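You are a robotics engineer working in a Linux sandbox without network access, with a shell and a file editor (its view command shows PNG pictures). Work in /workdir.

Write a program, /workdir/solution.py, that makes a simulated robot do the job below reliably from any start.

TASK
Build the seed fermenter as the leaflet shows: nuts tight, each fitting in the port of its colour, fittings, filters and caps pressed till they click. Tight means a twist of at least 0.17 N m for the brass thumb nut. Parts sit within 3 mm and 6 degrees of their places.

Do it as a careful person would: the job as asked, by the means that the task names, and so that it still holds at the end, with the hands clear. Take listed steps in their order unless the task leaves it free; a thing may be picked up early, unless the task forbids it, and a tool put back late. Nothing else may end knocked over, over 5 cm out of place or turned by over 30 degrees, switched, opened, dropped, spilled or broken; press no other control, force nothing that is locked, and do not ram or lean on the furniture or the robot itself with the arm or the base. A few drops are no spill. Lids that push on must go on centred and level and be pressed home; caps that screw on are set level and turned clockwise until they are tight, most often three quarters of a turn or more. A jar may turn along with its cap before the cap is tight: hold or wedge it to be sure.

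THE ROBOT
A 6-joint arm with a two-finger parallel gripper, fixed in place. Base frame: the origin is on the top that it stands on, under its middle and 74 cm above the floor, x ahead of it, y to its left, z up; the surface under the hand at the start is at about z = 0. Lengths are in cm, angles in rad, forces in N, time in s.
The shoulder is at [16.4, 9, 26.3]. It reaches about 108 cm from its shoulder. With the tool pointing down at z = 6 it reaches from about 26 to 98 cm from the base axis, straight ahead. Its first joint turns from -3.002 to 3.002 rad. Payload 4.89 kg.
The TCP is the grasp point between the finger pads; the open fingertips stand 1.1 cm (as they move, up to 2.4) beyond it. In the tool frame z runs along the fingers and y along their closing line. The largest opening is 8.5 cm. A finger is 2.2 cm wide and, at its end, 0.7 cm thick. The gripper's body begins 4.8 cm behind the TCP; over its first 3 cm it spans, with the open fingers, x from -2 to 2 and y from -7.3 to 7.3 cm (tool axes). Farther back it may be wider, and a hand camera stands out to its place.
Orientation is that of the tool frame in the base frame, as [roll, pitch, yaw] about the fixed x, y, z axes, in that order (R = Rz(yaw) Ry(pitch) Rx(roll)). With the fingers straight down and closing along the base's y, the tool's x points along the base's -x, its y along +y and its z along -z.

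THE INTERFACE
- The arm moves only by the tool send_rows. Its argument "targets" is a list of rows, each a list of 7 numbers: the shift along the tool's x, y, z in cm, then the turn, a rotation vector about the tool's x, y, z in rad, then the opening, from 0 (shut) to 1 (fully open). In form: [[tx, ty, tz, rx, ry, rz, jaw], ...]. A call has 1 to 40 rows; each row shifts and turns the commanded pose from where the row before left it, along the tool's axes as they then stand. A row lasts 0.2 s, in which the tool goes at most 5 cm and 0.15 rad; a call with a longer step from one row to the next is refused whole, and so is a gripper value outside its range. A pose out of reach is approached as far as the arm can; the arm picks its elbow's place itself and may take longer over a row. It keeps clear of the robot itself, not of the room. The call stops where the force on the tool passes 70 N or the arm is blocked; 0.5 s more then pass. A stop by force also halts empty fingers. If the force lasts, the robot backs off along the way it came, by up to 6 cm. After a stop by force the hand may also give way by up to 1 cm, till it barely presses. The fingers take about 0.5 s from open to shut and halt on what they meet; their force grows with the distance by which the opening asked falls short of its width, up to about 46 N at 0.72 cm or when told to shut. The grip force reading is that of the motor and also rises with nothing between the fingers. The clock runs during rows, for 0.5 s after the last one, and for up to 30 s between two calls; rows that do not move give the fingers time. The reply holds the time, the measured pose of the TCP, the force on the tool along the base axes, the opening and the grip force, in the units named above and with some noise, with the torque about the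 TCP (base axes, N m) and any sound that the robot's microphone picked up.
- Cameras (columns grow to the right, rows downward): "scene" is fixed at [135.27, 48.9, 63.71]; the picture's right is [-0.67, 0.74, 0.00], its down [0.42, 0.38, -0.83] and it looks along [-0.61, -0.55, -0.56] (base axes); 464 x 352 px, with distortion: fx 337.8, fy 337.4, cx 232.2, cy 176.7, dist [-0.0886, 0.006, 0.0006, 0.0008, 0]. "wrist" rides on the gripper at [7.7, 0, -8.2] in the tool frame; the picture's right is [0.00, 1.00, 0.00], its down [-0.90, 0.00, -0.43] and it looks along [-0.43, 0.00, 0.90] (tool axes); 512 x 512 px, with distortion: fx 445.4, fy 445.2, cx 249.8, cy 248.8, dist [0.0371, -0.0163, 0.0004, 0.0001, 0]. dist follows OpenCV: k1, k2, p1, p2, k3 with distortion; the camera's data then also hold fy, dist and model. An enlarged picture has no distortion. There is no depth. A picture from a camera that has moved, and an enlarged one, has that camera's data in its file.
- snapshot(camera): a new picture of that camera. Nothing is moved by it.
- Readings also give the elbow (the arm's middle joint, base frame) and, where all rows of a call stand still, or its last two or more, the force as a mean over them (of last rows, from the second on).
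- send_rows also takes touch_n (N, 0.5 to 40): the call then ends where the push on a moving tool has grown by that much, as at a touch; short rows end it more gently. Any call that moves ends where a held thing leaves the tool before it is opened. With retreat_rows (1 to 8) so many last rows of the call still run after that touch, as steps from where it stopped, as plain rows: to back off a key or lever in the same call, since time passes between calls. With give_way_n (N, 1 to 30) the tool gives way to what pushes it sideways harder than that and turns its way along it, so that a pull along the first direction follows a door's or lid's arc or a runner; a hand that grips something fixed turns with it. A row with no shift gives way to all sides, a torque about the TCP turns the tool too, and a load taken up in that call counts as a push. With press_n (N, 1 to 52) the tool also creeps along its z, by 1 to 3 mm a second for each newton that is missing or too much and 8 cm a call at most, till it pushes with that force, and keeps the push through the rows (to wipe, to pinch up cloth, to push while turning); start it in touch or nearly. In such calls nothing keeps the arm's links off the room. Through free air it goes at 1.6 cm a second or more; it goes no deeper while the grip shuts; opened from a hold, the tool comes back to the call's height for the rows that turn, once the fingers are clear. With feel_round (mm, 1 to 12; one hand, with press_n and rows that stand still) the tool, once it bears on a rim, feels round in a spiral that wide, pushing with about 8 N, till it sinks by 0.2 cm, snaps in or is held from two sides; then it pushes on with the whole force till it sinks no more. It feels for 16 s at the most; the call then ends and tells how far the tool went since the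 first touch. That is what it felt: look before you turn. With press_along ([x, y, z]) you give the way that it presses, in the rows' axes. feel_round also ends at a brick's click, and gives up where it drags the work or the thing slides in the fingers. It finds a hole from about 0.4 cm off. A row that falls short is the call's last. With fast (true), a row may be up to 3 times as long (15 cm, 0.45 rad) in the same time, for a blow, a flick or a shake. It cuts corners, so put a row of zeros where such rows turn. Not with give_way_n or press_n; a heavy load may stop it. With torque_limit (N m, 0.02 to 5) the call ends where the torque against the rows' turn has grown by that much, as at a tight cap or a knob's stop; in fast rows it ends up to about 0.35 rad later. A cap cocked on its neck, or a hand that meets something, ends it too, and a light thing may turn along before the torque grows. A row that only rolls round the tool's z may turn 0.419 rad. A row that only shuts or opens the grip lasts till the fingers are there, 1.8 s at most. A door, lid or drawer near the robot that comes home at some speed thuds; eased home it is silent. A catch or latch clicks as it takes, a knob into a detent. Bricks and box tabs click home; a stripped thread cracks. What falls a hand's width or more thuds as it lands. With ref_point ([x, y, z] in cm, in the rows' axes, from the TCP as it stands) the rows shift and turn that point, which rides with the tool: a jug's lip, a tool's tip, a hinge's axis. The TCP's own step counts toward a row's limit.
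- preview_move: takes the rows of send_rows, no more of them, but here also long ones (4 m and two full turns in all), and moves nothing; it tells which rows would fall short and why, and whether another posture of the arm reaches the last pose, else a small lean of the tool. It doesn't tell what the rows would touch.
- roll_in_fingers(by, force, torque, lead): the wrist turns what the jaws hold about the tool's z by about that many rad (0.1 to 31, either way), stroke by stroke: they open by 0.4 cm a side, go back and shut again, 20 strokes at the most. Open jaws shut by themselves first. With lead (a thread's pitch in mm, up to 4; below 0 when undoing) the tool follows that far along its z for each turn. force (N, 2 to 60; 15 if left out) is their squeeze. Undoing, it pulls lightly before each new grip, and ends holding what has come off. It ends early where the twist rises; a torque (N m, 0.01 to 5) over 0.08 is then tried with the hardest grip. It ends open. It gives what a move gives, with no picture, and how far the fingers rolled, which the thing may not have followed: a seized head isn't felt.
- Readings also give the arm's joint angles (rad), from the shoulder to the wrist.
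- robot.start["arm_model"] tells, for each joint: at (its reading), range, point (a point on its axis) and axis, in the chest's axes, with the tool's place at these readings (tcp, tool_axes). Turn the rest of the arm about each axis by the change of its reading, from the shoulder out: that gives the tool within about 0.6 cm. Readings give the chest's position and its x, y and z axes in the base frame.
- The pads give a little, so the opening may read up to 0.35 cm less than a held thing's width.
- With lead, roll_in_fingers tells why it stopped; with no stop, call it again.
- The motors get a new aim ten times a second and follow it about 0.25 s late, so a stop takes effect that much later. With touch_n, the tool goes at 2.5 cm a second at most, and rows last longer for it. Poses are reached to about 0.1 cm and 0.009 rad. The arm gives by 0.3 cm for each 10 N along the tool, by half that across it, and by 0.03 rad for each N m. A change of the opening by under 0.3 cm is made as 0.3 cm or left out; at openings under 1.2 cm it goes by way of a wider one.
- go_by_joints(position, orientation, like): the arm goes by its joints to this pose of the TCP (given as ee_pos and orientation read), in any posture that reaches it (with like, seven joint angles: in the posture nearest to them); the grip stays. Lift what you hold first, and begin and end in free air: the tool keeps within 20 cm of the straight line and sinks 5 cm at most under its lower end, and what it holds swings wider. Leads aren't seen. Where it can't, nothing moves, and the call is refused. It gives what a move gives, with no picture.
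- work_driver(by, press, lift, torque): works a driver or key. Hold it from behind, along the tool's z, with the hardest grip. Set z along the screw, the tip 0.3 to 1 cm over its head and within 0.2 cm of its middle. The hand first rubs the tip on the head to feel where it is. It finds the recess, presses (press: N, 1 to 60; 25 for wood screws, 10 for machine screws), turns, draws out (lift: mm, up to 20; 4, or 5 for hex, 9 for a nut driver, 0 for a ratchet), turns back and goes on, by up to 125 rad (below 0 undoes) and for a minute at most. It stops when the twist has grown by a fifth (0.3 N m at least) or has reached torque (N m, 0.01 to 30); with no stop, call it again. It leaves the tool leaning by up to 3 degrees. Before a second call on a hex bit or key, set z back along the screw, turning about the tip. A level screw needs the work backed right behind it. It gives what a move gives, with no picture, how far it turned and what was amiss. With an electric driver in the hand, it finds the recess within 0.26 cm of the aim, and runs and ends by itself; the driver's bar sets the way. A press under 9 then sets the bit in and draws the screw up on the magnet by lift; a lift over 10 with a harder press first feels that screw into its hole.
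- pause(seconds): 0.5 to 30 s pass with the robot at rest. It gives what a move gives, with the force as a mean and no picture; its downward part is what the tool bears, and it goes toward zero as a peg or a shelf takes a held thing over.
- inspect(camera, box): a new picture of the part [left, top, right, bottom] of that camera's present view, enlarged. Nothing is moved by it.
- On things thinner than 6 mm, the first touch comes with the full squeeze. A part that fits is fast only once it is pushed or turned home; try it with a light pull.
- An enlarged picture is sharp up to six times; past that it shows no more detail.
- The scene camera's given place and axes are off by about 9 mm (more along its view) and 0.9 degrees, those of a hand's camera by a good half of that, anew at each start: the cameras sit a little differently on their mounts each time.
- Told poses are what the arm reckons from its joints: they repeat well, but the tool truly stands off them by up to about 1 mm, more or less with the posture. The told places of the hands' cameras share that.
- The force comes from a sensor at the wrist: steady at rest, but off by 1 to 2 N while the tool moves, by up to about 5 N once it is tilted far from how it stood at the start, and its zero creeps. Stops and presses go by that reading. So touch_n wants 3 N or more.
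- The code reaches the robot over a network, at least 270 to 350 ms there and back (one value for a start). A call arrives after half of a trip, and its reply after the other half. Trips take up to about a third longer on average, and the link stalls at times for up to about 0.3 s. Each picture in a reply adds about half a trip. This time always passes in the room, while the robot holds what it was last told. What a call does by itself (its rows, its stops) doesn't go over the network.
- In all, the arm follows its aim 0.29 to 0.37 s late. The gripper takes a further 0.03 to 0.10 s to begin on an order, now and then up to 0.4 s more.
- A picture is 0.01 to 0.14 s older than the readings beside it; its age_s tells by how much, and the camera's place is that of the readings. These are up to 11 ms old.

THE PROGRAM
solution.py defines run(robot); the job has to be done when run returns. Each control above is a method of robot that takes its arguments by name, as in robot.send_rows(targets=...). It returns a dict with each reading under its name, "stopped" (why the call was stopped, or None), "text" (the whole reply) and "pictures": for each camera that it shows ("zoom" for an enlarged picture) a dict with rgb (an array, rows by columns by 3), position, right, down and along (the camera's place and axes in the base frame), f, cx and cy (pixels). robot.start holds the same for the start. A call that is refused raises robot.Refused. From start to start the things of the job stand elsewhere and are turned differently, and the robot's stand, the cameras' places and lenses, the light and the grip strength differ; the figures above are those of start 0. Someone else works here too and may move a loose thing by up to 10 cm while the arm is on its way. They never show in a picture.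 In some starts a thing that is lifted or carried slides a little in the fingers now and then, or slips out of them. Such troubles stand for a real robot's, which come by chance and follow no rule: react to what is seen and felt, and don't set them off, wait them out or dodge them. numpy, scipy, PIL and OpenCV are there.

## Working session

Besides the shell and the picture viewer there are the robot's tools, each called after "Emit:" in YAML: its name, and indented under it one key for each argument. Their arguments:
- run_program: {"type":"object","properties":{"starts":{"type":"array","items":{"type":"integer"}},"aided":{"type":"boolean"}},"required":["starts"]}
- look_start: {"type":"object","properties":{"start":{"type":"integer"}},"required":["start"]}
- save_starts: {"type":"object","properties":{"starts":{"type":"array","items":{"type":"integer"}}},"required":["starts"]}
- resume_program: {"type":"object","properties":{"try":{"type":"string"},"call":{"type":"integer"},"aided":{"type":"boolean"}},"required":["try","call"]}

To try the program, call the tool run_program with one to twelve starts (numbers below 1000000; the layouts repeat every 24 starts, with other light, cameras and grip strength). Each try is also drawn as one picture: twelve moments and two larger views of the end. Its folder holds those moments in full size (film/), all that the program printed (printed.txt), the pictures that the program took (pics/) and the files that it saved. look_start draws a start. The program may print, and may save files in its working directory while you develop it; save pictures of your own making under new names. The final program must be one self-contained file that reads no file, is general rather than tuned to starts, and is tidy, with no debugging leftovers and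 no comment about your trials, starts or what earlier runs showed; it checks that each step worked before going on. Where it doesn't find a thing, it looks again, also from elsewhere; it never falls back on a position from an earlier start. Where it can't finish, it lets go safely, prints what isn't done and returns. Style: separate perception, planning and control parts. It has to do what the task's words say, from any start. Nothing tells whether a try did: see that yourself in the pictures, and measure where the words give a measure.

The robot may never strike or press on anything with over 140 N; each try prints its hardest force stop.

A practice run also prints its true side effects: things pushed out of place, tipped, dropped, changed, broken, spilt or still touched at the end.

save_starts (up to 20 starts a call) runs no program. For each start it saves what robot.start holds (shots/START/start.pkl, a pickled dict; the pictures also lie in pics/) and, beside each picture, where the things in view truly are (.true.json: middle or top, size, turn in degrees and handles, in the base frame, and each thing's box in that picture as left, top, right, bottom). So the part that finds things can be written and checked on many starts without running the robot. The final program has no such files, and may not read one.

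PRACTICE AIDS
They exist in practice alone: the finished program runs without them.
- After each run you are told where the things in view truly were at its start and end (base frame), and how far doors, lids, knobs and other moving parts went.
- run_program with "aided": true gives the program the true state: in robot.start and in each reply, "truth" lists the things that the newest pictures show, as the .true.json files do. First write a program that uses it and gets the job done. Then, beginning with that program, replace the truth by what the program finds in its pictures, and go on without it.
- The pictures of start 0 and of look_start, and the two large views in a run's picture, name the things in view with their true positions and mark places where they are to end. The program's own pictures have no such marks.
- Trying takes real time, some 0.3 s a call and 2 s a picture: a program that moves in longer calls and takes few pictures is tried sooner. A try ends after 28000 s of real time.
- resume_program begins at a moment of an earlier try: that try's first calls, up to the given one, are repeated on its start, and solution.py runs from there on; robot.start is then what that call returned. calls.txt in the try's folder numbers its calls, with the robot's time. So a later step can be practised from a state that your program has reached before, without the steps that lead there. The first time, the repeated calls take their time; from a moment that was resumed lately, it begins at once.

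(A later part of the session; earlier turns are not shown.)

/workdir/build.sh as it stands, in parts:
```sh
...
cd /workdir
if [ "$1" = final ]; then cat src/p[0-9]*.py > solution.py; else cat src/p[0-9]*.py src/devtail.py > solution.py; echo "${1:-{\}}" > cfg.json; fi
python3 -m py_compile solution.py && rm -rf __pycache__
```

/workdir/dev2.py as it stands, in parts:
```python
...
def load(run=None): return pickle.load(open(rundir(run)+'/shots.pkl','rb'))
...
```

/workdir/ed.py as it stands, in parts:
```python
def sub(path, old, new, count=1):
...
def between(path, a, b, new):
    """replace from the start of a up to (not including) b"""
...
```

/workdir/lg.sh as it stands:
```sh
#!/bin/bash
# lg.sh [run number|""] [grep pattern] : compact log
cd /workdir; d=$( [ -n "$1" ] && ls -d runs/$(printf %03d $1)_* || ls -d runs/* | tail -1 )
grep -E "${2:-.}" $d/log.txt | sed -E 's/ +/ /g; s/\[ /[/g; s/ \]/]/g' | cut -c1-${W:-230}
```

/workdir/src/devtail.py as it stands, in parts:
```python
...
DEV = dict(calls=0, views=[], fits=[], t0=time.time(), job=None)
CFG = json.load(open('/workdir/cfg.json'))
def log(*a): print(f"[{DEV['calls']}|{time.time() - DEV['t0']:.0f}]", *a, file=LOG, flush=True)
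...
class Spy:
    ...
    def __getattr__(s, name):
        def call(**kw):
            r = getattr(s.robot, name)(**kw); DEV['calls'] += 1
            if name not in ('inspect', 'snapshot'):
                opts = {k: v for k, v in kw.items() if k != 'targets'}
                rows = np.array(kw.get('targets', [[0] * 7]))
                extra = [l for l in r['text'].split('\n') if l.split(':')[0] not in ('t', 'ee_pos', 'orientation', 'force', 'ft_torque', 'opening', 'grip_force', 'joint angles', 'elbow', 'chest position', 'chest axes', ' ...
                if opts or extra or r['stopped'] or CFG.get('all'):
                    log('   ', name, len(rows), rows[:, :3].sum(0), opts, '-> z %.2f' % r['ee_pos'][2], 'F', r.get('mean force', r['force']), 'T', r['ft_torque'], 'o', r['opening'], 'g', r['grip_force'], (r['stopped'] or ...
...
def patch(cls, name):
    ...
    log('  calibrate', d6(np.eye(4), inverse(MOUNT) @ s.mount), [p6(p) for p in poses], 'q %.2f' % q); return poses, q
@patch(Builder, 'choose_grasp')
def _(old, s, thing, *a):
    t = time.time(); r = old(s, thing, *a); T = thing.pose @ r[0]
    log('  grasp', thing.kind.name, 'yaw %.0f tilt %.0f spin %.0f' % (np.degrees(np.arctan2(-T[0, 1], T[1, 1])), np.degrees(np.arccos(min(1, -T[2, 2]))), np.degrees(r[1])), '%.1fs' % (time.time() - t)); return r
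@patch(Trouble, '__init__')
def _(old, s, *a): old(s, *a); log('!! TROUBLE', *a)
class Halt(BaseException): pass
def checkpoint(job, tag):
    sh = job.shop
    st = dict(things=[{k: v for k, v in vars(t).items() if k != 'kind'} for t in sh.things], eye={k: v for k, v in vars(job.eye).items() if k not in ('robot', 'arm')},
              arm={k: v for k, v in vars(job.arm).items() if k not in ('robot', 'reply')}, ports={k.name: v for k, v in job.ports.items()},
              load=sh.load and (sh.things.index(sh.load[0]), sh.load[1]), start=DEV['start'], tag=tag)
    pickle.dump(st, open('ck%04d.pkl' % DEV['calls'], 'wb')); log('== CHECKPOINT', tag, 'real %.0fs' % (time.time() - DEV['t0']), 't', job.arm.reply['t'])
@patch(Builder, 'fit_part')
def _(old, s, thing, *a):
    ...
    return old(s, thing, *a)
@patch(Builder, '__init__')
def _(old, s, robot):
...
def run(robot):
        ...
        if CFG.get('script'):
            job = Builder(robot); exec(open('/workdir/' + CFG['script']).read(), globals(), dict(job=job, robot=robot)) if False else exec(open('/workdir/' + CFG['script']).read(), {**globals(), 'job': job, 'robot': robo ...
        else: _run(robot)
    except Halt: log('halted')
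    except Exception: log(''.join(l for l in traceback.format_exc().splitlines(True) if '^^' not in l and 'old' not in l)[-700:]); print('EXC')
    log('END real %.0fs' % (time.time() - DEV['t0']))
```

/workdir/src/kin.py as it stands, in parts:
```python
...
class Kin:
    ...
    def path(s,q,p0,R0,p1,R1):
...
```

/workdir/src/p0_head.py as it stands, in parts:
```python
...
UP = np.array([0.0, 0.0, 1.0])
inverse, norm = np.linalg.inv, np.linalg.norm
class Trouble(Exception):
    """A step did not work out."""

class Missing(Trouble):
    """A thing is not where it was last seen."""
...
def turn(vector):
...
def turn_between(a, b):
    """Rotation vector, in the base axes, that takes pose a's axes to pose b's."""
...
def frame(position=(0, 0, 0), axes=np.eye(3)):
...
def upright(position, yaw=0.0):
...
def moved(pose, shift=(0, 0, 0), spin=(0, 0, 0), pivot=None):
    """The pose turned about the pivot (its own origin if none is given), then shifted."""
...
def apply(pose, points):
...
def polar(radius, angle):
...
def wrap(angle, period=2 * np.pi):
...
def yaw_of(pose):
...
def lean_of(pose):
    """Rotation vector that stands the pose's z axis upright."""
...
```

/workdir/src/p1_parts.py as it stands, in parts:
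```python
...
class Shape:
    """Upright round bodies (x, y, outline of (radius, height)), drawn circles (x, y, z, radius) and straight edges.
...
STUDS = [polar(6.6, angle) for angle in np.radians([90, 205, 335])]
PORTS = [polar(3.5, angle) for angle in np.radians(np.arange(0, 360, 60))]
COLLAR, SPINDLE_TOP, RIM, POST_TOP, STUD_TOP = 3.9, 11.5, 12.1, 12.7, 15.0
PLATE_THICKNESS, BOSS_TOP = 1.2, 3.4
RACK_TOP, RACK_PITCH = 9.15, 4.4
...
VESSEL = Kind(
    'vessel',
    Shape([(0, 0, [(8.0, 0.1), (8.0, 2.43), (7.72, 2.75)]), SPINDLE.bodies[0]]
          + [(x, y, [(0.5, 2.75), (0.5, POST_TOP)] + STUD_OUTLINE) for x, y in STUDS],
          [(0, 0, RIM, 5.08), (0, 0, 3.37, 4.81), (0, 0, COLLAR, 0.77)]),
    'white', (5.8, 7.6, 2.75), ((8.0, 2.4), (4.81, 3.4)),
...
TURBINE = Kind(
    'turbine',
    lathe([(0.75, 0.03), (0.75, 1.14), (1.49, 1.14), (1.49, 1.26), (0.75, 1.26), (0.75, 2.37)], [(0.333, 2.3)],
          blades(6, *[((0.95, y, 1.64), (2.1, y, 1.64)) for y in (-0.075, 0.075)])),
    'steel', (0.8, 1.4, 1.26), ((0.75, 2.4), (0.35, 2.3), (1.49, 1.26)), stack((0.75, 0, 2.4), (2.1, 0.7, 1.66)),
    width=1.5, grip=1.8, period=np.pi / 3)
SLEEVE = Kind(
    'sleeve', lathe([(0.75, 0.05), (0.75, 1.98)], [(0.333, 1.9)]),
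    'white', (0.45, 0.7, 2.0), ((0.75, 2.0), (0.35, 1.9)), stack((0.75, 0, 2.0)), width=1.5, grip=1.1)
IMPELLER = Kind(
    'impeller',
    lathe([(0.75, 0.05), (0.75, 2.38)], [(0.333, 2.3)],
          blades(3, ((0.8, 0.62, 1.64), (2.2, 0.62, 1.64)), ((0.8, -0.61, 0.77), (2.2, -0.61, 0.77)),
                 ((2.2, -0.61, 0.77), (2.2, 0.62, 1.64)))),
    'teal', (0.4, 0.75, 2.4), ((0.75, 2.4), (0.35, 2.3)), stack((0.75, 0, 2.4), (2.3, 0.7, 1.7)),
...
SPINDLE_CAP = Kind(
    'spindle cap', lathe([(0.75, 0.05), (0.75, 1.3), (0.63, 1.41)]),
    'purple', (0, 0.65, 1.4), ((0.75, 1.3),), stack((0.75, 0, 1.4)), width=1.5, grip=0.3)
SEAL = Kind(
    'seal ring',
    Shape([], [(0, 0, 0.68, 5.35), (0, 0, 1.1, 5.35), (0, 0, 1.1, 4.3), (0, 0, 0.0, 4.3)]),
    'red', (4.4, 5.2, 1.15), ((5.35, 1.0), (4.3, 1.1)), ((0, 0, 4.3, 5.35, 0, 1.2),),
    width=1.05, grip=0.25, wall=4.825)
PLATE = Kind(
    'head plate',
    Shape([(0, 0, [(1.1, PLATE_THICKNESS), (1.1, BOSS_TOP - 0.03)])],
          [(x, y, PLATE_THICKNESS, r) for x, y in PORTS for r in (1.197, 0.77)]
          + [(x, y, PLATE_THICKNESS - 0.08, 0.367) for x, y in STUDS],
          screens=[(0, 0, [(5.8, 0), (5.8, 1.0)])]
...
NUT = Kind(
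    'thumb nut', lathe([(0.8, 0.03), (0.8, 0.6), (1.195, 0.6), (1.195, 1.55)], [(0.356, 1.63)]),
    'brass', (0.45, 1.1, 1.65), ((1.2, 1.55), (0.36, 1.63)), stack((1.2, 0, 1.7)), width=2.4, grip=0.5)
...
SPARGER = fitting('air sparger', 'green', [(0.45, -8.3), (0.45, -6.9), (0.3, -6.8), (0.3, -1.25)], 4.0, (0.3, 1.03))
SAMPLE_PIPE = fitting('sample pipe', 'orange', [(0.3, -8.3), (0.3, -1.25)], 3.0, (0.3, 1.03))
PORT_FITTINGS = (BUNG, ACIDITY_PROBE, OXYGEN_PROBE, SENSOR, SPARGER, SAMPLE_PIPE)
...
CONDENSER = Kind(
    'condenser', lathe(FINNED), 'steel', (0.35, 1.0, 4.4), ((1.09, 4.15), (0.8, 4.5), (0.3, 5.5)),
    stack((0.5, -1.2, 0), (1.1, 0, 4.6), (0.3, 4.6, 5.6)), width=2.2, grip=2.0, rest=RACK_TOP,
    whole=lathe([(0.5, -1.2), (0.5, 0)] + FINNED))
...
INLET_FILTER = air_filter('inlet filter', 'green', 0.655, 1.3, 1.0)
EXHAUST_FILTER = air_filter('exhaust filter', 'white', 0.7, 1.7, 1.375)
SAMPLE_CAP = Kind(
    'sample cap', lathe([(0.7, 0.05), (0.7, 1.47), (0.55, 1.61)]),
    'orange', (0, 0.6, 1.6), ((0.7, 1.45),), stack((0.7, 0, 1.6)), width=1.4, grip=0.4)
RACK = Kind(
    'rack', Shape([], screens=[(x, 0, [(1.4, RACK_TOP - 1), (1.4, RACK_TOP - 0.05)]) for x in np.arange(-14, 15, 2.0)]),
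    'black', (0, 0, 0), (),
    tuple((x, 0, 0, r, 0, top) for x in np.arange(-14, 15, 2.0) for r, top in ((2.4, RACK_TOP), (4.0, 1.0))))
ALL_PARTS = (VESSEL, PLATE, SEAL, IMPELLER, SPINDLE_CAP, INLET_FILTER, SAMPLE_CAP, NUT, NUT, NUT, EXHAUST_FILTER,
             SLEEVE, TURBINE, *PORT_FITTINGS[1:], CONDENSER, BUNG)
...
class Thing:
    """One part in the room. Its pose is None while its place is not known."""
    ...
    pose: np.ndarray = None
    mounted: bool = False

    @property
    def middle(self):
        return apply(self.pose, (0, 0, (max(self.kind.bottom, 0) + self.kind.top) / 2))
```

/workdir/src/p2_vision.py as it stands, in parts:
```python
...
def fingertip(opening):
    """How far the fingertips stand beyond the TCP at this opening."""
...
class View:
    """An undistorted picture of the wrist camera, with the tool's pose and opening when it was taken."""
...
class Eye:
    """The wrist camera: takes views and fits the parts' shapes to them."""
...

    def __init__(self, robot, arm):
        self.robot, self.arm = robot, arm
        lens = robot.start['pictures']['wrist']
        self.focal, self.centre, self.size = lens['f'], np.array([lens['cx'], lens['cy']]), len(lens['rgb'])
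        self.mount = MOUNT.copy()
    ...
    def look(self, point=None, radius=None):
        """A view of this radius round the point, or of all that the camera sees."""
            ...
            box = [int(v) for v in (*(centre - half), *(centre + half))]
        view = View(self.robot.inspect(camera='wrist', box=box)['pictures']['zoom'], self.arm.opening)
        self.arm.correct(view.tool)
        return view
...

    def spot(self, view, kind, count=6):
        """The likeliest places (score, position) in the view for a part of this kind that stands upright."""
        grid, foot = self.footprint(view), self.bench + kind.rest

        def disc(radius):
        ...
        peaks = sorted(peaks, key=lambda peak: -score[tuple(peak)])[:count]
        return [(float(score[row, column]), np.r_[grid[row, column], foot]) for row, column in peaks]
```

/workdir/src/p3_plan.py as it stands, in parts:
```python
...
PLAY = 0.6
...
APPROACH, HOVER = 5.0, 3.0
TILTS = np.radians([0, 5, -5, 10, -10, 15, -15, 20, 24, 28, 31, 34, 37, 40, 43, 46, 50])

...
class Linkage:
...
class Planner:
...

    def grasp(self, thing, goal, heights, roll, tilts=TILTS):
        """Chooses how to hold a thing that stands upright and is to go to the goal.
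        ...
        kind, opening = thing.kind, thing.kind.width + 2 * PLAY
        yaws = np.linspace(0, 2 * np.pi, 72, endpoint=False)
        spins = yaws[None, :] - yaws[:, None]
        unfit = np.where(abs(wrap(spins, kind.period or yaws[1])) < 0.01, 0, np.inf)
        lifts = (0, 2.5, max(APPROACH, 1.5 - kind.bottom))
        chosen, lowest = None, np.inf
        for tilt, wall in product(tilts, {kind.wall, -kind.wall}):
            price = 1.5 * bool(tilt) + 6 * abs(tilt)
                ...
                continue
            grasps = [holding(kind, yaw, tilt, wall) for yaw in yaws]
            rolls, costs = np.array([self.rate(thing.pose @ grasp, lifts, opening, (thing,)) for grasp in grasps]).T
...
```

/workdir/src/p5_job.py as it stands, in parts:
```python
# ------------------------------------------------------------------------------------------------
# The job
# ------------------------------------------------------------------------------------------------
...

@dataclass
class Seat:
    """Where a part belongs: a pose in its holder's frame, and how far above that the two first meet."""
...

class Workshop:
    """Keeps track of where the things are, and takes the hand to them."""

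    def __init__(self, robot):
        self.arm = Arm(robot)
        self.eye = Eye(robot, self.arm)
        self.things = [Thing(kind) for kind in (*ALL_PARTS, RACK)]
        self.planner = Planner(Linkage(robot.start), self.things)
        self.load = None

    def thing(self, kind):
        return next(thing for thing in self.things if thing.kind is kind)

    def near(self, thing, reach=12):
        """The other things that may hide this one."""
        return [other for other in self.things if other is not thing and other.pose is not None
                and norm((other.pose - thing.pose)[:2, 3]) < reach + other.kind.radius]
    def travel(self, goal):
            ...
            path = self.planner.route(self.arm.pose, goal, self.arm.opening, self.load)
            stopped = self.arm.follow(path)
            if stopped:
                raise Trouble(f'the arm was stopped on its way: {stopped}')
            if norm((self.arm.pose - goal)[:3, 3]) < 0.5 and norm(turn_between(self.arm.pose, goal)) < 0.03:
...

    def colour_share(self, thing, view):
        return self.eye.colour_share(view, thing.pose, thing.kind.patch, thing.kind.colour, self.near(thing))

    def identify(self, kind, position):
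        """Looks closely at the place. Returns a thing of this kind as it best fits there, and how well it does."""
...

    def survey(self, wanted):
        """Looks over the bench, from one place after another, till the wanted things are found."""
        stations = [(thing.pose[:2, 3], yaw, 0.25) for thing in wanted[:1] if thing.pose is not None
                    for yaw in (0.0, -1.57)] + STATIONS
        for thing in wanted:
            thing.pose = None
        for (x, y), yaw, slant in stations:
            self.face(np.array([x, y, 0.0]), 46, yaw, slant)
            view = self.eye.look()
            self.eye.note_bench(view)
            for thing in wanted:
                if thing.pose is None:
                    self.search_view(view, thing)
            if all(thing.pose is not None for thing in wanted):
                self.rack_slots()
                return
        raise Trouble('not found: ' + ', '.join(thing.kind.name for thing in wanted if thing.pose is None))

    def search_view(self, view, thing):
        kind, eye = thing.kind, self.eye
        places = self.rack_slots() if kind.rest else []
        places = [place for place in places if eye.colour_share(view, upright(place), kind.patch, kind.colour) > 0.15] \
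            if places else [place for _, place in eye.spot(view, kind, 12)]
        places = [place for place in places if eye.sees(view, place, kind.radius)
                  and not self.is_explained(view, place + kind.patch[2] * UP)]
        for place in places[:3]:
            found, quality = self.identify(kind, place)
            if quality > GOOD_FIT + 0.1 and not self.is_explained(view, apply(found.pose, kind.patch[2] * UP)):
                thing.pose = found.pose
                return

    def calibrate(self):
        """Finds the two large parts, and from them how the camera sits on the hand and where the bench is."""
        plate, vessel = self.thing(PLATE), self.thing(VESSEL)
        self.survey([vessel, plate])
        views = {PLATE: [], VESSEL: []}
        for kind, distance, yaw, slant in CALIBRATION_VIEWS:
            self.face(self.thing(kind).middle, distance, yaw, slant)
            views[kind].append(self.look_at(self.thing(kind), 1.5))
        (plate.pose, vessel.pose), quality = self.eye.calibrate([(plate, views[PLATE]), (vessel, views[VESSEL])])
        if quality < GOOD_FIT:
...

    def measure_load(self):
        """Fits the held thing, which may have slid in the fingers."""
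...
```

```bash
cd /workdir && W=330 ./lg.sh 20 | tail -n +20
```

```text
[178|25] send_rows 4 [-0.13 -0.03 -0.02] {} -> z 15.02 F [0.9, 0.0, 0.1] T [0.0, 0.13, 0.01] o 1.48 g 45.6 
[179|28] send_rows 10 [0.02 0.06 1.4] {'touch_n': 5} -> z 14.13 F [0.0, -0.2, 0.5] T [0.02, 0.05, 0.0] o 1.48 g 46.0 stopped in row 9: the force on the tool changed by as much as was aske 
[179|28] height 0.5097658415037558
[180|40] send_rows 2 [0. 0. 0.] {'press_n': 8, 'feel_round': 3, 'press_along': [0.015999317342071415, 0.0015924490612624852, 0.9998707346205185]} -> z 13.84 F [0.05, -0.44, 7.7] T [0.04, 0.14, 0.01] o 1.48 g 45.5 stopped in row 2: it sank and bears again, or is held from two sides; ['the tool went since the first touch: [0.04, -
[180|40] 1.0]]
stopped in row 2: it sank and bears again, or is held from two sides; the commanded pose is now the measured one height 0.2189986255820604 257.4
[181|41] fit spindle cap [181] q 0.83 d [0. 0.001 -0.001 0.014 0.074 -0.] at [72.123 -1.468 10.978 -0.137 -1.314 -2.616]
[182|43] send_rows 4 [0.01 0. -1.8] {} -> z 15.56 F [1.1, -0.1, -0.4] T [0.01, 0.17, 0.0] o 1.48 g 45.6 
[183|46] send_rows 4 [0.14 0.24 0.54] {} -> z 15.08 F [0.6, 0.0, 0.1] T [0.0, 0.1, 0.01] o 1.48 g 46.0 
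[184|49] send_rows 10 [0.12 -0.01 1.46] {'touch_n': 5} -> z 14.27 F [0.8, -1.4, 0.8] T [0.05, 0.08, 0.01] o 1.48 g 45.9 stopped in row 9: the force on the tool changed by as much as was aske 
[184|49] height 0.6483554934413696
[185|65] send_rows 2 [0. 0. 0.] {'press_n': 8, 'feel_round': 3, 'press_along': [0.01799902801574628, -0.0005925575478157663, 0.9998378287832688]} -> z 13.83 F [0.93, -1.72, 7.47] T [0.06, 0.15, 0.0] o 1.48 g 45.4 stopped in row 2: it sank and bears again, or is held from two sides; ['the tool went since the first touch: [0.02, -
[185|65] 1.0]]
stopped in row 2: it sank and bears again, or is held from two sides; the commanded pose is now the measured one height 0.20937132552804316 274.4
[186|66] fit spindle cap [186] q 0.83 d [-0. 0.001 0. 0.015 0.054 0.001] at [72.099 -1.476 10.982 -1.053 0.324 -2.965]
[187|68] send_rows 4 [-0.04 0.03 -1.8] {} -> z 15.59 F [0.7, 0.2, -0.1] T [-0.04, 0.1, 0.01] o 1.48 g 45.5 
[188|70] send_rows 4 [0.18 -0.14 0.56] {} -> z 15.05 F [0.8, -0.2, 0.2] T [0.02, 0.12, 0.01] o 1.48 g 45.7 
[189|73] send_rows 10 [0.06 0. 1.43] {'touch_n': 5} -> z 14.32 F [1.4, -0.3, 0.8] T [0.04, 0.18, 0.01] o 1.48 g 45.6 stopped in row 9: the force on the tool changed by as much as was aske 
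[189|73] height 0.698732312121217
[190|81] send_rows 2 [0. 0. 0.] {'press_n': 8, 'feel_round': 3, 'press_along': [0.015999317342071412, -0.00040729425971467944, 0.9998719197757148]} -> z 13.82 F [0.97, 0.25, 7.02] T [-0.04, 0.07, 0.01] o 1.48 g 46.2 stopped in row 2: it sank and bears again, or is held from two sides; ['the tool went since the first touch: [0.18
[190|81] topped in row 2: it sank and bears again, or is held from two sides; the commanded pose is now the measured one height 0.19928744123529807 286.7
[191|81] fit spindle cap [191] q 0.80 d [-0.001 -0.002 0.001 0.014 0.006 0.] at [72.116 -1.455 10.994 -0.123 0.359 -2.956]
[192|83] send_rows 2 [0. 0. 0.] {} -> z 13.82 F [0.49, 0.15, 0.01] T [-0.05, 0.06, 0.01] o 2.36 g 0.1 
[193|84] send_rows 2 [-0.07 0.01 -2.9] {} -> z 16.67 F [0.7, -0.1, 0.1] T [0.01, 0.1, 0.0] o 2.36 g 0.0 
[194|85] send_rows 2 [0. 0. 0.] {} -> z 16.71 F [0.76, -0.06, 0.14] T [0.0, 0.13, 0.0] o 0.0 g 37.1 
[194|85] opening 0.0
[195|86] send_rows 4 [-0.01 0.01 1.68] {} -> z 14.97 F [0.7, 0.5, 0.7] T [-0.09, 0.11, 0.01] o 0.0 g 37.4 
[196|87] send_rows 2 [0. 0. 0.] {} -> z 14.99 F [0.77, 0.5, 0.66] T [-0.07, 0.14, 0.02] o 0.0 g 37.1 
[197|89] send_rows 6 [0.01 -0.03 0.76] {'touch_n': 4} -> z 14.87 F [1.0, 0.1, 1.3] T [-0.01, 0.17, 0.02] o 0.0 g 36.4 stopped in row 5: the force on the tool changed by as much as was aske 
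[197|89] touch at [0.069 -0.052 0.238]
[198|90] send_rows 1 [0. -0.01 0.25] {} -> z 14.85 F [0.0, 0.1, 6.7] T [-0.01, 0.24, 0.02] o 0.0 g 35.9 
[198|90] push [0.23 -0.4 0.64] [0.059 -0.012 0.218]
[199|91] send_rows 1 [0.02 -0.01 0.25] {} -> z 14.84 F [-1.5, 0.3, 11.2] T [-0.01, 0.32, 0.02] o 0.0 g 35.5 
[199|91] push [-0.77 -0.4 6.04] [0.069 -0.032 0.208]
[200|93] send_rows 1 [0.04 -0.01 0.25] {} -> z 14.83 F [0.2, 0.6, 14.7] T [-0.03, 0.21, 0.02] o 0.0 g 35.5 
[200|93] push [-2.27 -0.2 10.54] [0.049 -0.042 0.198]
[201|94] send_rows 1 [0.02 0. 0.25] {} -> z 14.82 F [-1.3, 1.0, 21.2] T [0.0, 0.28, 0.01] o 0.0 g 35.8 
[201|94] push [-0.57 0.1 14.04] [0.049 -0.052 0.188]
[202|95] send_rows 1 [0.04 0. 0.25] {} -> z 14.70 F [-2.0, 1.6, 23.7] T [0.01, 0.35, 0.0] o 0.0 g 35.5 ['heard: snap']
[202|95] push [-2.07 0.5 20.54] [0.049 -0.042 0.068]
[203|97] send_rows 1 [0.05 0.01 0.25] {} -> z 14.69 F [-3.7, 1.5, 30.2] T [0.05, 0.39, 0.01] o 0.0 g 36.1 
[203|97] push [-2.77 1.1 23.04] [0.049 -0.042 0.058]
[204|98] send_rows 1 [0.08 0. 0.25] {} -> z 14.69 F [-3.3, -0.1, 33.8] T [0.01, 0.38, 0.0] o 0.0 g 36.0 
[204|98] push [-4.47 1. 29.54] [0.049 -0.032 0.058]
[205|99] send_rows 1 [0.07 -0.02 0.25] {} -> z 14.69 F [-2.0, 1.8, 37.8] T [0.05, 0.37, 0.0] o 0.0 g 35.9 
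[205|99] push [-4.07 -0.6 33.14] [0.039 -0.042 0.058]
[206|101] send_rows 1 [0.05 0.01 0.25] {} -> z 14.68 F [-1.7, 0.7, 43.6] T [-0.02, 0.38, 0.0] o 0.0 g 35.6 
[206|101] push [-2.77 1.3 37.14] [0.029 -0.032 0.048]
[207|102] send_rows 2 [-0.22 0.01 -6.] {} -> z 18.52 F [1.0, -0.3, 0.1] T [0.03, 0.15, -0.01] o 0.0 g 36.8 
[208|102] END real 102s
```

```bash
cd /workdir
python3 - <<'E'
from ed import *
sub('p1_parts.py',"""    Shape([], [(0, 0, 0.68, 5.35), (0, 0, 1.1, 5.35), (0, 0, 1.1, 4.3), (0, 0, 0.0, 4.3)]),""",
"""    Shape([], [(0, 0, 0.68, 5.35), (0, 0, 1.1, 5.35), (0, 0, 1.1, 4.3), (0, 0, 0.0, 4.3)],
          screens=[(*polar(4.825, angle), [(0.5, 0.7), (0.5, 1.05)]) for angle in np.radians(np.arange(0, 360, 8))]),""")
sub('p1_parts.py',"COLLAR, SPINDLE_TOP, RIM, POST_TOP, STUD_TOP = 3.9, 11.5, 12.1, 12.7, 15.0","COLLAR, SPINDLE_TOP, RIM, POST_TOP, STUD_TOP = 3.9, 11.5, 12.1, 12.7, 15.0\nTHREAD_PITCH = 0.1")
sub('p1_parts.py',"""    mounted: bool = False
""","""    mounted: bool = False
    fast: bool = False
""")
sub('p2_vision.py',"""        view = View(self.robot.inspect(camera='wrist', box=box)['pictures']['zoom'], self.arm.opening)
""","""        view = View(self.arm.call('inspect', camera='wrist', box=box)['pictures']['zoom'], self.arm.opening)
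""")
sub('p2_vision.py',"""    def __init__(self, robot, arm):
        self.robot, self.arm = robot, arm
        lens = robot.start['pictures']['wrist']
""","""    def __init__(self, lens, arm):
        self.arm = arm
""")
sub('p2_vision.py','''    def spot(self, view, kind, count=6):
        """The likeliest places (score, position) in the view for a part of this kind that stands upright."""
        grid, foot = self.footprint(view), self.bench + kind.rest
''','''    def spot(self, view, kind, foot, count=12):
        """The likeliest places in the view for a part of this kind that stands upright at this height."""
        grid = self.footprint(view)
''')
sub('p2_vision.py',"return [(float(score[row, column]), np.r_[grid[row, column], foot]) for row, column in peaks]","return [np.r_[grid[row, column], foot] for row, column in peaks]")
sub('p3_plan.py',"TILTS = np","YAWS = np.radians(np.arange(0, 360, 5))\nTILTS = np")
sub('p3_plan.py','''    def grasp(self, thing, goal, heights, roll, tilts=TILTS):''','''    def stance(self, point, opening, ignore, roll):
        """The roomiest pose that points the tool straight down at the point; roll is the wrist's present one."""
        poses = [frame(point, heading(yaw)) for yaw in YAWS]
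        rolls, costs = np.array([self.rate(pose, (0, 2), opening, ignore) for pose in poses]).T
        if costs.min() == np.inf:
            raise Trouble('there is no room for the hand')
        return poses[np.argmin(costs + 0.3 * abs(rolls - roll))]

    def grasp(self, thing, goal, heights, roll):''')
sub('p3_plan.py','''        yaws = np.linspace(0, 2 * np.pi, 72, endpoint=False)
        spins = yaws[None, :] - yaws[:, None]
        unfit = np.where(abs(wrap(spins, kind.period or yaws[1])) < 0.01, 0, np.inf)''','''        spins = YAWS[None, :] - YAWS[:, None]
        unfit = np.where(abs(wrap(spins, kind.period or YAWS[1])) < 0.01, 0, np.inf)''')
sub('p3_plan.py',"product(tilts, {","product(TILTS, {")
sub('p3_plan.py',"wall) for yaw in yaws]","wall) for yaw in YAWS]")
E
cat > src/p4_control.py <<'E'
# ------------------------------------------------------------------------------------------------
# Control
# ------------------------------------------------------------------------------------------------

FULL_OPENING = 8.5
SIDE_GIVE = 0.015
WRIST_SWING = 2.95


class Arm:
    """Moves the tool, and keeps its pose in the frame in which the wrist camera's place is told."""

    def __init__(self, robot):
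        self.robot = robot
        self.offset, self.idle_force = np.zeros(3), np.zeros(3)
        self.reply = self.pose = self.opening = None
        self.clicked = False
        self.note(robot.start)
        self.jaw = min(self.opening / FULL_OPENING, 1.0)
        self.offset = View(robot.start['pictures']['wrist'], self.opening).tool[:3, 3] - self.pose[:3, 3]
        self.note(robot.start)

    @property
    def roll(self):
        return self.reply['joint angles'][-1]

    @property
    def push(self):
        """The force on the tool, less what it read when it last settled in free air."""
        return self.reply['force'] - self.idle_force

    def call(self, control, **arguments):
        """Calls one of the robot's controls, and listens for a click."""
        try:
            reply = getattr(self.robot, control)(**arguments)
        except self.robot.Refused as refusal:
            raise Trouble(f'the robot refused a call: {refusal}') from None
        self.clicked |= 'snap' in reply['text'].partition('heard:')[2]
        return reply

    def note(self, reply):
        """Takes over the readings of a move. Returns why it was stopped, or None."""
        self.reply, self.opening = reply, reply['opening']
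        self.pose = frame(reply['ee_pos'] + self.offset, Rotation.from_euler('xyz', reply['orientation']).as_matrix())
        return reply.get('stopped')

    def correct(self, pose):
        """Takes over the finer reading of the pose that comes with a picture."""
        self.offset += 0.1 * (pose - self.pose)[:3, 3]
        self.pose = pose

    def send(self, rows, **options):
        """Returns why the rows were stopped, or None."""
        for first in range(0, len(rows), 40):
            targets = [[*map(float, row), self.jaw] for row in rows[first:first + 40]]
            stopped = self.note(self.call('send_rows', targets=targets, **options))
            if stopped:
                return stopped
        return None

    def follow(self, poses, stride=4.5, **options):
        """Goes straight from one of the poses to the next, by rows of this length at most."""
        rows, here, last = [], self.pose, self.pose
        for pose in poses:
            shift, spin = (pose - last)[:3, 3], turn_between(last, pose)
            count = int(max(norm(shift) / stride, norm(spin) / 0.145)) + 1
            for share in np.arange(1, count + 1) / count:
                goal, axes = moved(last, share * shift, share * spin), here[:3, :3]
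                step, twist = np.round((goal - here)[:3, 3] @ axes, 2), np.round(turn_between(here, goal) @ axes, 3)
                rows.append(np.r_[step, twist])
                here = here @ frame(step, turn(twist))
            last = pose
        return self.send(rows, **options)

    def shift(self, step, stride=4.5, **options):
        return self.follow([moved(self.pose, step)], stride, **options)

    def settle(self, pose):
        """Comes down on the pose, which is in free air, from just above it."""
        self.follow([moved(pose, height * UP) for height in (0.8, 0.4, 0.2, 0)])
        self.idle_force = np.array(self.reply['force'])

    def grip(self, opening):
        self.jaw = float(np.clip(opening / FULL_OPENING, 0, 1))
        self.send(np.zeros((2, 6)))

    def feel_in(self):
        """Feels for the way into a hole under the load, and pushes lightly till it sinks no more."""
        self.send(np.zeros((2, 6)), press_n=8, feel_round=3, press_along=[float(v) for v in -self.pose[2, :3]])

    def press(self, most):
        """Presses down by steps, yielding sideways, till a click is heard or the push is this hard; then eases off."""
        start, sent = self.pose, np.zeros(3)
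        for _ in range(int(most / 4)):
            if self.clicked or self.push[2] > most:
                break
            step = SIDE_GIVE * self.push * (1, 1, 0) - 0.25 * UP
            if self.shift(step):
                return
            sent += step
        self.shift(0.85 * ((self.pose - start)[:3, 3] - sent))

    def twist(self, angle, advance=0.0, **options):
        """Advances along the tool's axis, then rolls the wrist by the angle."""
        count = int(abs(angle) / 0.41) + 1
        return self.send([(0, 0, advance, 0, 0, 0)] * bool(advance) + [(0, 0, 0, 0, 0, angle / count)] * count, **options)

    def tighten(self, torque):
        """Turns the nut between the fingers till the twist rises to the torque. Tells whether it did."""
        stopped = self.note(self.call('roll_in_fingers', by=6.0, force=15, torque=torque, lead=10 * THREAD_PITCH))
        self.jaw = self.opening / FULL_OPENING
        return 'rose to the torque' in (stopped or '')


E
python3 - <<'E'
import sys; sys.path.insert(0,'/workdir')
from ed import *
between('p5_job.py','@dataclass\nclass Seat','    def thing(self, kind)','''class Workshop:
    """Keeps track of where the things are, and takes the hand to them."""

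    def __init__(self, robot):
        self.arm = Arm(robot)
        self.eye = Eye(robot.start['pictures']['wrist'], self.arm)
        self.things = [Thing(kind) for kind in (*ALL_PARTS, RACK)]
        self.planner = Planner(Linkage(robot.start), self.things)
        self.load = None

    @property
    def base(self):
        """The part by which the fermenter is best seen."""
        return self.thing(PLATE if self.thing(PLATE).mounted else VESSEL)

''')
sub('p5_job.py','''    def colour_share(self, thing, view):
        return self.eye.colour_share(view, thing.pose, thing.kind.patch, thing.kind.colour, self.near(thing))

''','')
between('p5_job.py','    def survey(self','    def calibrate(self','''    def survey(self, wanted):
        """Looks over the bench, from one place after another, till the wanted things are found."""
        stations = [(thing.pose[:2, 3], yaw, 0.25) for thing in wanted[:1] if thing.pose is not None
                    for yaw in (0.0, -1.57)] + STATIONS
        feet = [thing.pose[2, 3] if thing.mounted else self.eye.bench + thing.kind.rest for thing in wanted]
        for thing in wanted:
            thing.pose = None
        for (x, y), yaw, slant in stations:
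            self.face(np.array([x, y, 0.0]), 46, yaw, slant)
            view = self.eye.look()
            self.eye.note_bench(view)
            for thing, foot in zip(wanted, feet):
                if thing.pose is None:
                    self.search_view(view, thing, foot)
            if all(thing.pose is not None for thing in wanted):
                self.rack_slots()
                return
        raise Lost('not found: ' + ', '.join(thing.kind.name for thing in wanted if thing.pose is None))

    def search_view(self, view, thing, foot):
        kind, eye = thing.kind, self.eye
        places = self.rack_slots() if kind.rest else []
        places = [place for place in places if eye.colour_share(view, upright(place), kind.patch, kind.colour) > 0.15] \\
            if places else eye.spot(view, kind, foot)
        places = [place for place in places if eye.sees(view, place, kind.radius)
                  and not self.is_explained(view, place + kind.patch[2] * UP)]
        for place in places[:3]:
            found, quality = self.identify(kind, place)
            if quality > GOOD_FIT + 0.1 and not self.is_explained(view, apply(found.pose, kind.patch[2] * UP)):
                thing.pose = found.pose
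                return

    def find_again(self, thing):
        """Looks for a thing that is not where it was; what is mounted on it has gone with it."""
        riders = [other for other in self.things if thing.mounted and other.mounted and other is not thing]
        places = [inverse(thing.pose) @ rider.pose for rider in riders]
        for rider in riders:
            rider.pose = None
        self.survey([thing])
        for rider, place in zip(riders, places):
            rider.pose = thing.pose @ place

''')
between('p5_job.py','    def measure_load(self',None,'''    def gauge(self, thing, seat):
        """How far a part that was put on its seat still stands above it; looks from other sides if need be."""
        kind = thing.kind
        play, lean = 0.02 + 0.01 * kind.radius ** 2, 0.002 * kind.radius ** 2
        for yaw in (None, 0.0, 2.1, -2.1):
            thing.pose = seat.pose @ frame(seat.height(thing.pose) * UP)
            if yaw is not None:
                self.face(thing.middle, 22, yaw, 0.3)
            view, others = self.look_at(thing, 1.0), self.near(thing)
            start = self.eye.orient(kind, thing.pose, view, others) if 0 < kind.period < 6 else thing.pose
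            pose, quality = self.eye.fit(kind.shape, start, [view], (play, play, 1, lean, lean, 0.2 * bool(kind.period)),
                                         (0, 0, 0.7, 0, 0, 0.05), others)
            if quality > GOOD_FIT:
                thing.pose = pose
                return seat.height(pose) + kind.radius * norm(lean_of(pose))
        thing.mounted = False
        raise Missing(thing)

    def check_grip(self):
        """Raises Missing if the fingers have lost their load."""
        if self.load and self.arm.opening < self.load[0].kind.width - 0.6:
            (thing, held), self.load = self.load, None
            thing.pose = self.arm.pose @ held
            raise Missing(thing)

    def measure_load(self):
        """Fits the held thing, which may have slid in the fingers."""
        self.check_grip()
        thing, held = self.load
        kind, shape = thing.kind, thing.kind.whole or thing.kind.shape
        thing.pose = self.arm.pose @ held
        view = self.eye.look(apply(thing.pose, (kind.bottom + kind.top) / 2 * UP),
                             np.hypot(kind.radius, (kind.top - kind.bottom) / 3) + 0.6)
        axes, pivot = view.tool[:3, :3], apply(view.tool, (0, 0, 1.5))
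        spread = (0.1, 0.03, 0.1, 0.003, 0.03, 0.02 * bool(kind.period))
        pose, quality = self.eye.fit(shape, view.tool @ held, [view], spread, None, (), axes, pivot)
        if quality < GOOD_FIT + 0.15:
            spread = (1, 0.05, 1, 0.005, 0.3, 0.05 * bool(kind.period))
            other = self.eye.fit(shape, view.tool @ held, [view], spread, (0.6, 0, 0.6, 0, 0.2, 0), (), axes, pivot)
            pose, quality = max((pose, quality), other, key=lambda fit: fit[1])
        if quality < GOOD_FIT - 0.1:
            raise Trouble(f'the {kind.name} is not seen in the hand')
        thing.pose, self.load = pose, (thing, inverse(view.tool) @ pose)


''')
sub('p5_job.py','''            stopped = self.arm.follow(path)
            if stopped:''','''            stopped = self.arm.follow(path)
            self.check_grip()
            if stopped:''')
sub('p0_head.py','''class Missing(Trouble):''','''class Lost(Trouble):
    """A thing is nowhere to be found."""


class Missing(Trouble):''')
sub('p1_parts.py','''        return apply(self.pose, (0, 0, (max(self.kind.bottom, 0) + self.kind.top) / 2))
''','''        return apply(self.pose, (0, 0, (max(self.kind.bottom, 0) + self.kind.top) / 2))


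@dataclass
class Seat:
    """Where a part belongs: a pose in its holder's frame, and how far above that the two first meet."""
    holder: Thing
    local: np.ndarray
    entry: float

    @property
    def pose(self):
        return self.holder.pose @ self.local

    def height(self, pose):
        return (inverse(self.pose) @ pose)[2, 3]
''')
E
cat > src/p6_build.py <<'E'
# ------------------------------------------------------------------------------------------------
# The job
# ------------------------------------------------------------------------------------------------

NUT_TORQUE = 0.25
SEATED = 0.3
ATTEMPTS = 5


class Builder:
    """Puts the parts in their places, in the leaflet's order."""

    def __init__(self, robot):
        self.shop = Workshop(robot)
        self.arm, self.eye, self.planner = self.shop.arm, self.shop.eye, self.shop.planner
        self.rest_pose = self.arm.pose
        self.ports = self.taken_from = None

    def steps(self):
        """The leaflet, as (what is done, the part, its seat)."""
        thing = self.shop.thing
        vessel, plate = thing(VESSEL), thing(PLATE)

        def on(holder, height, entry, x=0.0, y=0.0):
            return Seat(holder, frame((x, y, height)), entry)

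        nuts = [(nut, on(plate, PLATE_THICKNESS, 1.05, *stud))
                for nut, stud in zip([other for other in self.shop.things if other.kind is NUT], STUDS)]
        return [
            *[(self.thread_on, thing(kind), on(vessel, COLLAR + height, SPINDLE_TOP - COLLAR - height))
              for kind, height in ((TURBINE, 0), (SLEEVE, 2.4), (IMPELLER, 4.4))],
            (self.click_in, thing(SPINDLE_CAP), on(vessel, COLLAR + 6.8, 0.8)),
            (self.lay_on, thing(SEAL), on(vessel, RIM - 0.6, 0.6)),
            (self.lay_on, plate, on(vessel, POST_TOP, STUD_TOP - POST_TOP)),
            *[(self.screw_on, *nut) for nut in nuts],
            *[(self.tighten, *nut) for nut in nuts[::-1] + nuts[:0:-1]],
            *[(self.click_in, thing(kind), on(plate, PLATE_THICKNESS, -kind.bottom, *self.ports[kind]))
              for kind in PORT_FITTINGS],
            (self.click_in, thing(CONDENSER), on(plate, BOSS_TOP, 1.2)),
            *[(self.click_in, thing(kind), on(thing(holder), holder.top - 0.9, 0.9))
              for kind, holder in ((SAMPLE_CAP, SAMPLE_PIPE), (INLET_FILTER, SPARGER), (EXHAUST_FILTER, CONDENSER))]]

    # Taking a part to its seat

    def choose_grasp(self, part, seat):
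        """The tool's pose in the part's frame that suits both ends best. Turns the seat to match."""
        lowest = 0.0 if seat.entry < 3 or part.kind.rest else max(seat.entry - 3.8, 0)
        choice = self.planner.grasp(part, seat.pose, (lowest, lowest + 1.5, seat.entry + HOVER), self.arm.roll)
        if choice is None:
            raise Trouble(f'there is no way to take the {part.kind.name}')
        seat.local = seat.local @ upright((0, 0, 0), choice[1])
        return choice[0]

    def pick(self, part, grasp):
        shop, arm, kind = self.shop, self.arm, part.kind
        arm.grip(kind.width + 2 * PLAY)
        shop.travel(moved(part.pose @ grasp, APPROACH * UP))
        views = [shop.look_at(part, 1.2)]
        shop.remeasure(part, views, 1.0)
        arm.settle(moved(part.pose @ grasp, (kind.top - kind.grip + 0.6) * UP))
        if arm.follow([part.pose @ grasp], 0.4, touch_n=6):
            raise Missing(part)
        views.append(shop.look_at(part, 0.5))
        shop.remeasure(part, views, 0.3, 0.3)
        arm.grip(0)
        if abs(arm.opening - kind.width + 0.15) > 0.4:
            raise Missing(part)
        shop.load = part, inverse(views[-1].tool) @ part.pose
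        self.taken_from = Seat(Thing(kind, part.pose), np.eye(4), max(-kind.bottom, 0))
        arm.shift(max(2.5, 1.5 - kind.bottom) * UP, 1.0)
        shop.measure_load()

    def tool_over(self, seat, height):
        """The tool's pose that holds the load this high over the seat."""
        return seat.pose @ frame(height * UP) @ inverse(self.shop.load[1])

    def load_height(self, seat):
        self.shop.check_grip()
        return seat.height(self.arm.pose @ self.shop.load[1])

    def line_up(self, seat):
        """Brings the load just over the seat, till a picture shows the two in line."""
        part = self.shop.load[0]
        for _ in range(3):
            self.arm.settle(self.tool_over(seat, seat.entry + 0.6))
            self.shop.measure_load()
            error = inverse(seat.pose) @ part.pose
            if norm(apply(error, part.kind.bottom * UP)[:2]) < 0.07 and norm(lean_of(error)) < 0.012:
                break

    def fetch(self, part, seat):
        """Picks the part up and lines it up over its seat. The plate would hide the vessel, which is seen first."""
        shop = self.shop
        if part.kind is PLATE:
            shop.face(shop.base.middle, 30, 0.0, 0.3)
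            shop.remeasure(shop.base, [shop.look_at(shop.base)], 1.0)
        self.pick(part, self.choose_grasp(part, seat))
        shop.travel(self.tool_over(seat, seat.entry + HOVER))
        shop.measure_load()
        if part.kind is not PLATE:
            mouth = apply(seat.pose, (seat.entry + part.kind.bottom - 1) * UP)
            shop.remeasure(shop.base, [self.eye.look(mouth, 3), self.eye.look()], 1.0)
        self.line_up(seat)

    def lower(self, seat, height, stride, touch):
        """Lowers the load to this height over the seat, or till it touches. Returns the height that it got to."""
        self.arm.follow([self.tool_over(seat, height)], stride, touch_n=touch)
        return self.load_height(seat)

    def let_go(self):
        part, held = self.shop.load
        self.shop.load, part.pose = None, self.arm.pose @ held
        self.arm.grip(part.kind.width + 0.8)
        self.arm.shift(APPROACH * UP, 1.5)

    def check_seated(self, part, seat, allowance=SEATED):
        part.mounted = True
        if self.shop.gauge(part, seat) > allowance:
            part.mounted = False
            raise Trouble(f'the {part.kind.name} does not sit down')

    # The kinds of step

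    def thread_on(self, part, seat):
        """Takes a part down the spindle as far as the hand goes into the vessel, and lets it slide home."""
        self.fetch(part, seat)
        if self.lower(seat, seat.entry - 0.8, 0.2, 7) > seat.entry - 0.4:
            raise Trouble(f'the {part.kind.name} does not go on the spindle')
        stack = [self.shop.thing(kind) for kind in (TURBINE, SLEEVE, IMPELLER)]
        heights = np.arange(seat.entry - 1, 0, -0.2)
        clear = [self.planner.room_over(self.tool_over(seat, height), [0], part.kind.width + 0.8, stack) > 0.3
                 for height in heights]
        if clear[0]:
            self.lower(seat, heights[np.argmin(clear + [False]) - 1], 0.4, 8)
        self.let_go()
        part.pose = seat.pose
        self.check_seated(part, seat)

    def lay_on(self, part, seat):
        self.fetch(part, seat)
        if self.lower(seat, -0.2, 0.15, 5) > seat.entry - 0.25:
            raise Trouble(f'the {part.kind.name} does not go on')
        self.let_go()
        self.check_seated(part, seat)

    def click_in(self, part, seat):
        """Presses a part home: in the grip as far as that holds, and then from above."""
        arm = self.arm
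        if not part.mounted:
            self.fetch(part, seat)
            arm.clicked = False
            if seat.entry < 3 or self.lower(seat, seat.entry - 0.8, 0.2, 6) < seat.entry - 0.6:
                self.lower(seat, 0.1, 0.2 if seat.entry < 3 else 0.4, 6)
            for _ in range(3):
                if self.load_height(seat) > 0.35 and not arm.clicked:
                    arm.feel_in()
            if self.load_height(seat) > 0.5 and not arm.clicked:
                raise Trouble(f'the {part.kind.name} does not go in')
            arm.press(26)
            self.let_go()
            self.check_seated(part, seat, 0.6)
        if not arm.clicked:
            self.press_from_above(part)
        self.check_seated(part, seat)
        if not arm.clicked:
            raise Trouble(f'the {part.kind.name} does not click')

    def press_from_above(self, part):
        arm = self.arm
        arm.grip(0)
        pose = self.planner.stance(apply(part.pose, (part.kind.top + fingertip(0)) * UP), 0, [part], arm.roll)
        self.shop.travel(moved(pose, 1.5 * UP))
        arm.settle(moved(pose, 0.4 * UP))
        arm.follow([moved(pose, -0.4 * UP)], 0.15, touch_n=4)
        arm.press(52)
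        arm.shift(2 * UP)
        arm.grip(part.kind.width + 0.8)

    def screw_on(self, nut, seat):
        """Sets a nut on its stud and runs it down to just over the plate, which one nut alone would tip."""
        if not nut.mounted:
            self.fetch(nut, seat)
            if self.lower(seat, 0.6, 0.1, 5) > seat.entry - 0.12:
                raise Trouble('a nut does not go on its stud')
            self.let_go()
            self.check_seated(nut, seat, seat.entry - 0.1)
        self.run_down(nut, seat, 0.06)

    def run_down(self, nut, seat, gap):
        """Turns the nut by long strokes with a light grip, till this gap is left under it or it is snug."""
        arm, shop = self.arm, self.shop
        arm.grip(NUT.width + 0.9)
        shop.travel(self.planner.stance(nut.middle + APPROACH * UP, arm.opening, [nut], -WRIST_SWING))
        shop.remeasure(shop.base, [self.eye.look()], 0.5)
        for _ in range(14):
            arm.twist(-WRIST_SWING - arm.roll)
            pose = frame(apply(nut.pose, holding(NUT, 0, 0, 0)[:3, 3]), heading(yaw_of(arm.pose @ frame(axes=DOWNWARD))))
            if norm((pose - arm.pose)[:3, 3]) > 0.13:
                arm.follow([pose], 0.5, touch_n=8)
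            left = shop.gauge(nut, seat) - gap
            angle = min(left / THREAD_PITCH * 2 * np.pi, 2 * WRIST_SWING)
            arm.grip(NUT.width - 0.2)
            resisted = angle > 0.5 and arm.twist(angle, THREAD_PITCH, torque_limit=0.08)
            arm.grip(NUT.width + 0.9)
            if left < THREAD_PITCH or resisted and left + gap < SEATED:
                return
        raise Trouble('a nut does not run down')

    def tighten(self, nut, seat):
        self.run_down(nut, seat, -SEATED)
        if not self.arm.tighten(NUT_TORQUE):
            raise Trouble('a nut does not get tight')
        self.arm.shift(APPROACH * UP)
        self.check_seated(nut, seat)

    # Going through the job

    def free_hand(self):
        """Lifts the hand clear, and puts what it holds back where it was taken from."""
        shop, arm = self.shop, self.arm
        shop.check_grip()
        if shop.load:
            arm.shift(max(3, 1.5 - shop.load[0].kind.bottom) * UP, 1.0)
            shop.travel(self.tool_over(self.taken_from, self.taken_from.entry + HOVER))
            self.line_up(self.taken_from)
            self.lower(self.taken_from, -0.3, 0.3, 5)
            self.let_go()
        else:
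            arm.grip(min(arm.opening + 0.8, FULL_OPENING))
            arm.shift(APPROACH * UP, 1.5)

    def recover(self, trouble):
        """Frees the hand, and looks again for whatever has gone astray."""
        astray = [trouble.thing] if isinstance(trouble, Missing) else []
        try:
            self.free_hand()
        except Missing as dropped:
            astray.append(dropped.thing)
        for thing in astray:
            self.arm.grip(FULL_OPENING)
            self.shop.find_again(thing)

    def attempt(self, action, *arguments):
        for left in reversed(range(ATTEMPTS)):
            try:
                return action(*arguments)
            except Trouble as trouble:
                if isinstance(trouble, Lost) or not left:
                    raise
                self.recover(trouble)

    def prepare(self):
        self.arm.grip(FULL_OPENING)
        self.ports = self.shop.calibrate()
        self.shop.thing(VESSEL).mounted = True
        self.shop.survey([thing for thing in self.shop.things if thing.pose is None and thing.kind is not RACK])

    def build(self):
        steps = None
        try:
            self.attempt(self.prepare)
            steps = self.steps()
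            while steps:
                self.attempt(*steps[0])
                steps.pop(0)
            print('The fermenter is built.')
        except Trouble as trouble:
            left = ', '.join(dict.fromkeys(part.kind.name for _, part, _ in steps)) if steps else 'all parts'
            print(f'Stopped, as {trouble}. Not done: {left}.')
        try:
            self.free_hand()
            self.shop.travel(moved(self.rest_pose, 5 * UP))
        except Trouble as trouble:
            print(f'The hand could not be taken clear: {trouble}.')


def run(robot):
    Builder(robot).build()
E
sed -i 's/^# The job$/# Finding and following the things/' src/p5_job.py
python3 - <<'E'
import sys; sys.path.insert(0,'/workdir')
from ed import *
sub('devtail.py',"""            r = getattr(s.robot, name)(**kw); DEV['calls'] += 1
""","""            r = getattr(s.robot, name)(**kw); DEV['calls'] += 1
            if r.get('truth'): DEV['truth'] = r['truth']
            if name in ('inspect', 'snapshot') and 'heard' in r['text']: log('    heard in picture', r['text'].partition('heard')[2][:40])
""")
sub('devtail.py',"opts = {k: v for k, v in kw.items() if k != 'targets'}","opts = {k: v for k, v in kw.items() if k not in ('targets', 'press_along')}")
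sub('devtail.py',"if opts or extra or r['stopped'] or CFG.get('all'):","if opts or extra or r['stopped'] or CFG.get('all') or abs(r['force'][2]) > 5:")
between('devtail.py',"@patch(Builder, 'choose_grasp')","@patch(Trouble","""@patch(Builder, 'choose_grasp')
def _(old, s, thing, *a):
    t = time.time(); r = old(s, thing, *a); T = thing.pose @ r
    log('  grasp', thing.kind.name, 'yaw %.0f tilt %.0f' % (np.degrees(np.arctan2(-T[0, 1], T[1, 1])), np.degrees(np.arccos(min(1, -T[2, 2])))), '%.1fs' % (time.time() - t)); return r
@patch(Workshop, 'gauge')
def _(old, s, thing, seat):
    r = old(s, thing, seat)
    tr = [(t.get('middle'), t.get('turn')) for t in DEV.get('truth', []) if thing.kind.name.split()[-1] in t['name'] and 'middle' in t and norm(np.array(t['middle'][:2]) - thing.pose[:2, 3]) < 1.5]
    log('  gauge', thing.kind.name, '%.2f' % r, tr or ''); return r
@patch(Builder, 'lower')
def _(old, s, seat, height, *a):
    r = old(s, seat, height, *a); log('  lower to %.2f got %.2f' % (height, r)); return r
""")
between('devtail.py',"@patch(Builder, 'fit_part')","@patch(Builder, '__init__')","""@patch(Builder, 'attempt')
def _(old, s, action, *a):
    if not a: return None if DEV.get('state') else old(s, action)
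    DEV['step'] = DEV.get('step', -1) + 1
    if DEV['step'] < DEV.get('state', {}).get('step', 0) or DEV['step'] in CFG.get('skip', []): return
    checkpoint(s, '%d %s %s' % (DEV['step'], action.__name__, a[0].kind.name))
    if CFG.get('stop') == DEV['step']: raise Halt()
    return old(s, action, *a)
""")
sub('devtail.py',"start=DEV['start'], tag=tag)","start=DEV['start'], tag=tag, step=DEV.get('step', 0), taken_from=job.taken_from and job.taken_from.pose)")
sub('devtail.py',"    log('END real","    log('TRUTH', [(t['name'], t.get('middle')) for t in DEV.get('truth', [])])\n    log('END real")
sub('devtail.py',"job = Builder(robot); exec(open('/workdir/' + CFG['script']).read(), globals(), dict(job=job, robot=robot)) if False else exec(","job = Builder(robot); exec(")
sub('devtail.py',"[-700:]); print('EXC')","[-900:]); print('EXC')")
sub('p1_parts.py',"    fast: bool = False\n","")
E
./build.sh '{}' && python3 -c "
import json;print(json.load(open('shots/0/pics/'+sorted(__import__('os').listdir('shots/0/pics'))[-1]))if 0 else '')" ; ls shots/0 shots/0/pics; head -c 600 shots/0/pics/*scene*.true.json
```

```text
shots/0:
pics
start.pkl

shots/0/pics:
000_scene.json
000_scene.png
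000_scene.true.json
000_wrist.json
000_wrist.png
000_wrist.true.json
{"time_s": 0.0, "things": [{"name": "fermenter vessel", "centre": [72.0, -1.3, 7.5], "size": [16.0, 16.0, 15.0], "yaw": 172.0, "tilt": 0, "foot_top_z": [0.0, 15.0], "box": [220, 141, 273, 209]}, {"name": "steel turbine", "centre": [92.5, 2.4, 1.2], "size": [4.2, 3.7, 2.4], "yaw": 173.0, "tilt": 0, "foot_top_z": [0.0, 2.4], "box": [199, 224, 215, 237]}, {"name": "white spacer sleeve", "centre": [85.9, 1.9, 1.0], "size": [1.5, 1.4, 2.0], "yaw": -148.0, "tilt": 0, "foot_top_z": [0.0, 2.0], "box": [220, 212, 225, 222]}, {"name": "teal impeller", "centre": [97.8, 8.9, 1.2], "size": [3.8, 4.4, 2.4],
```

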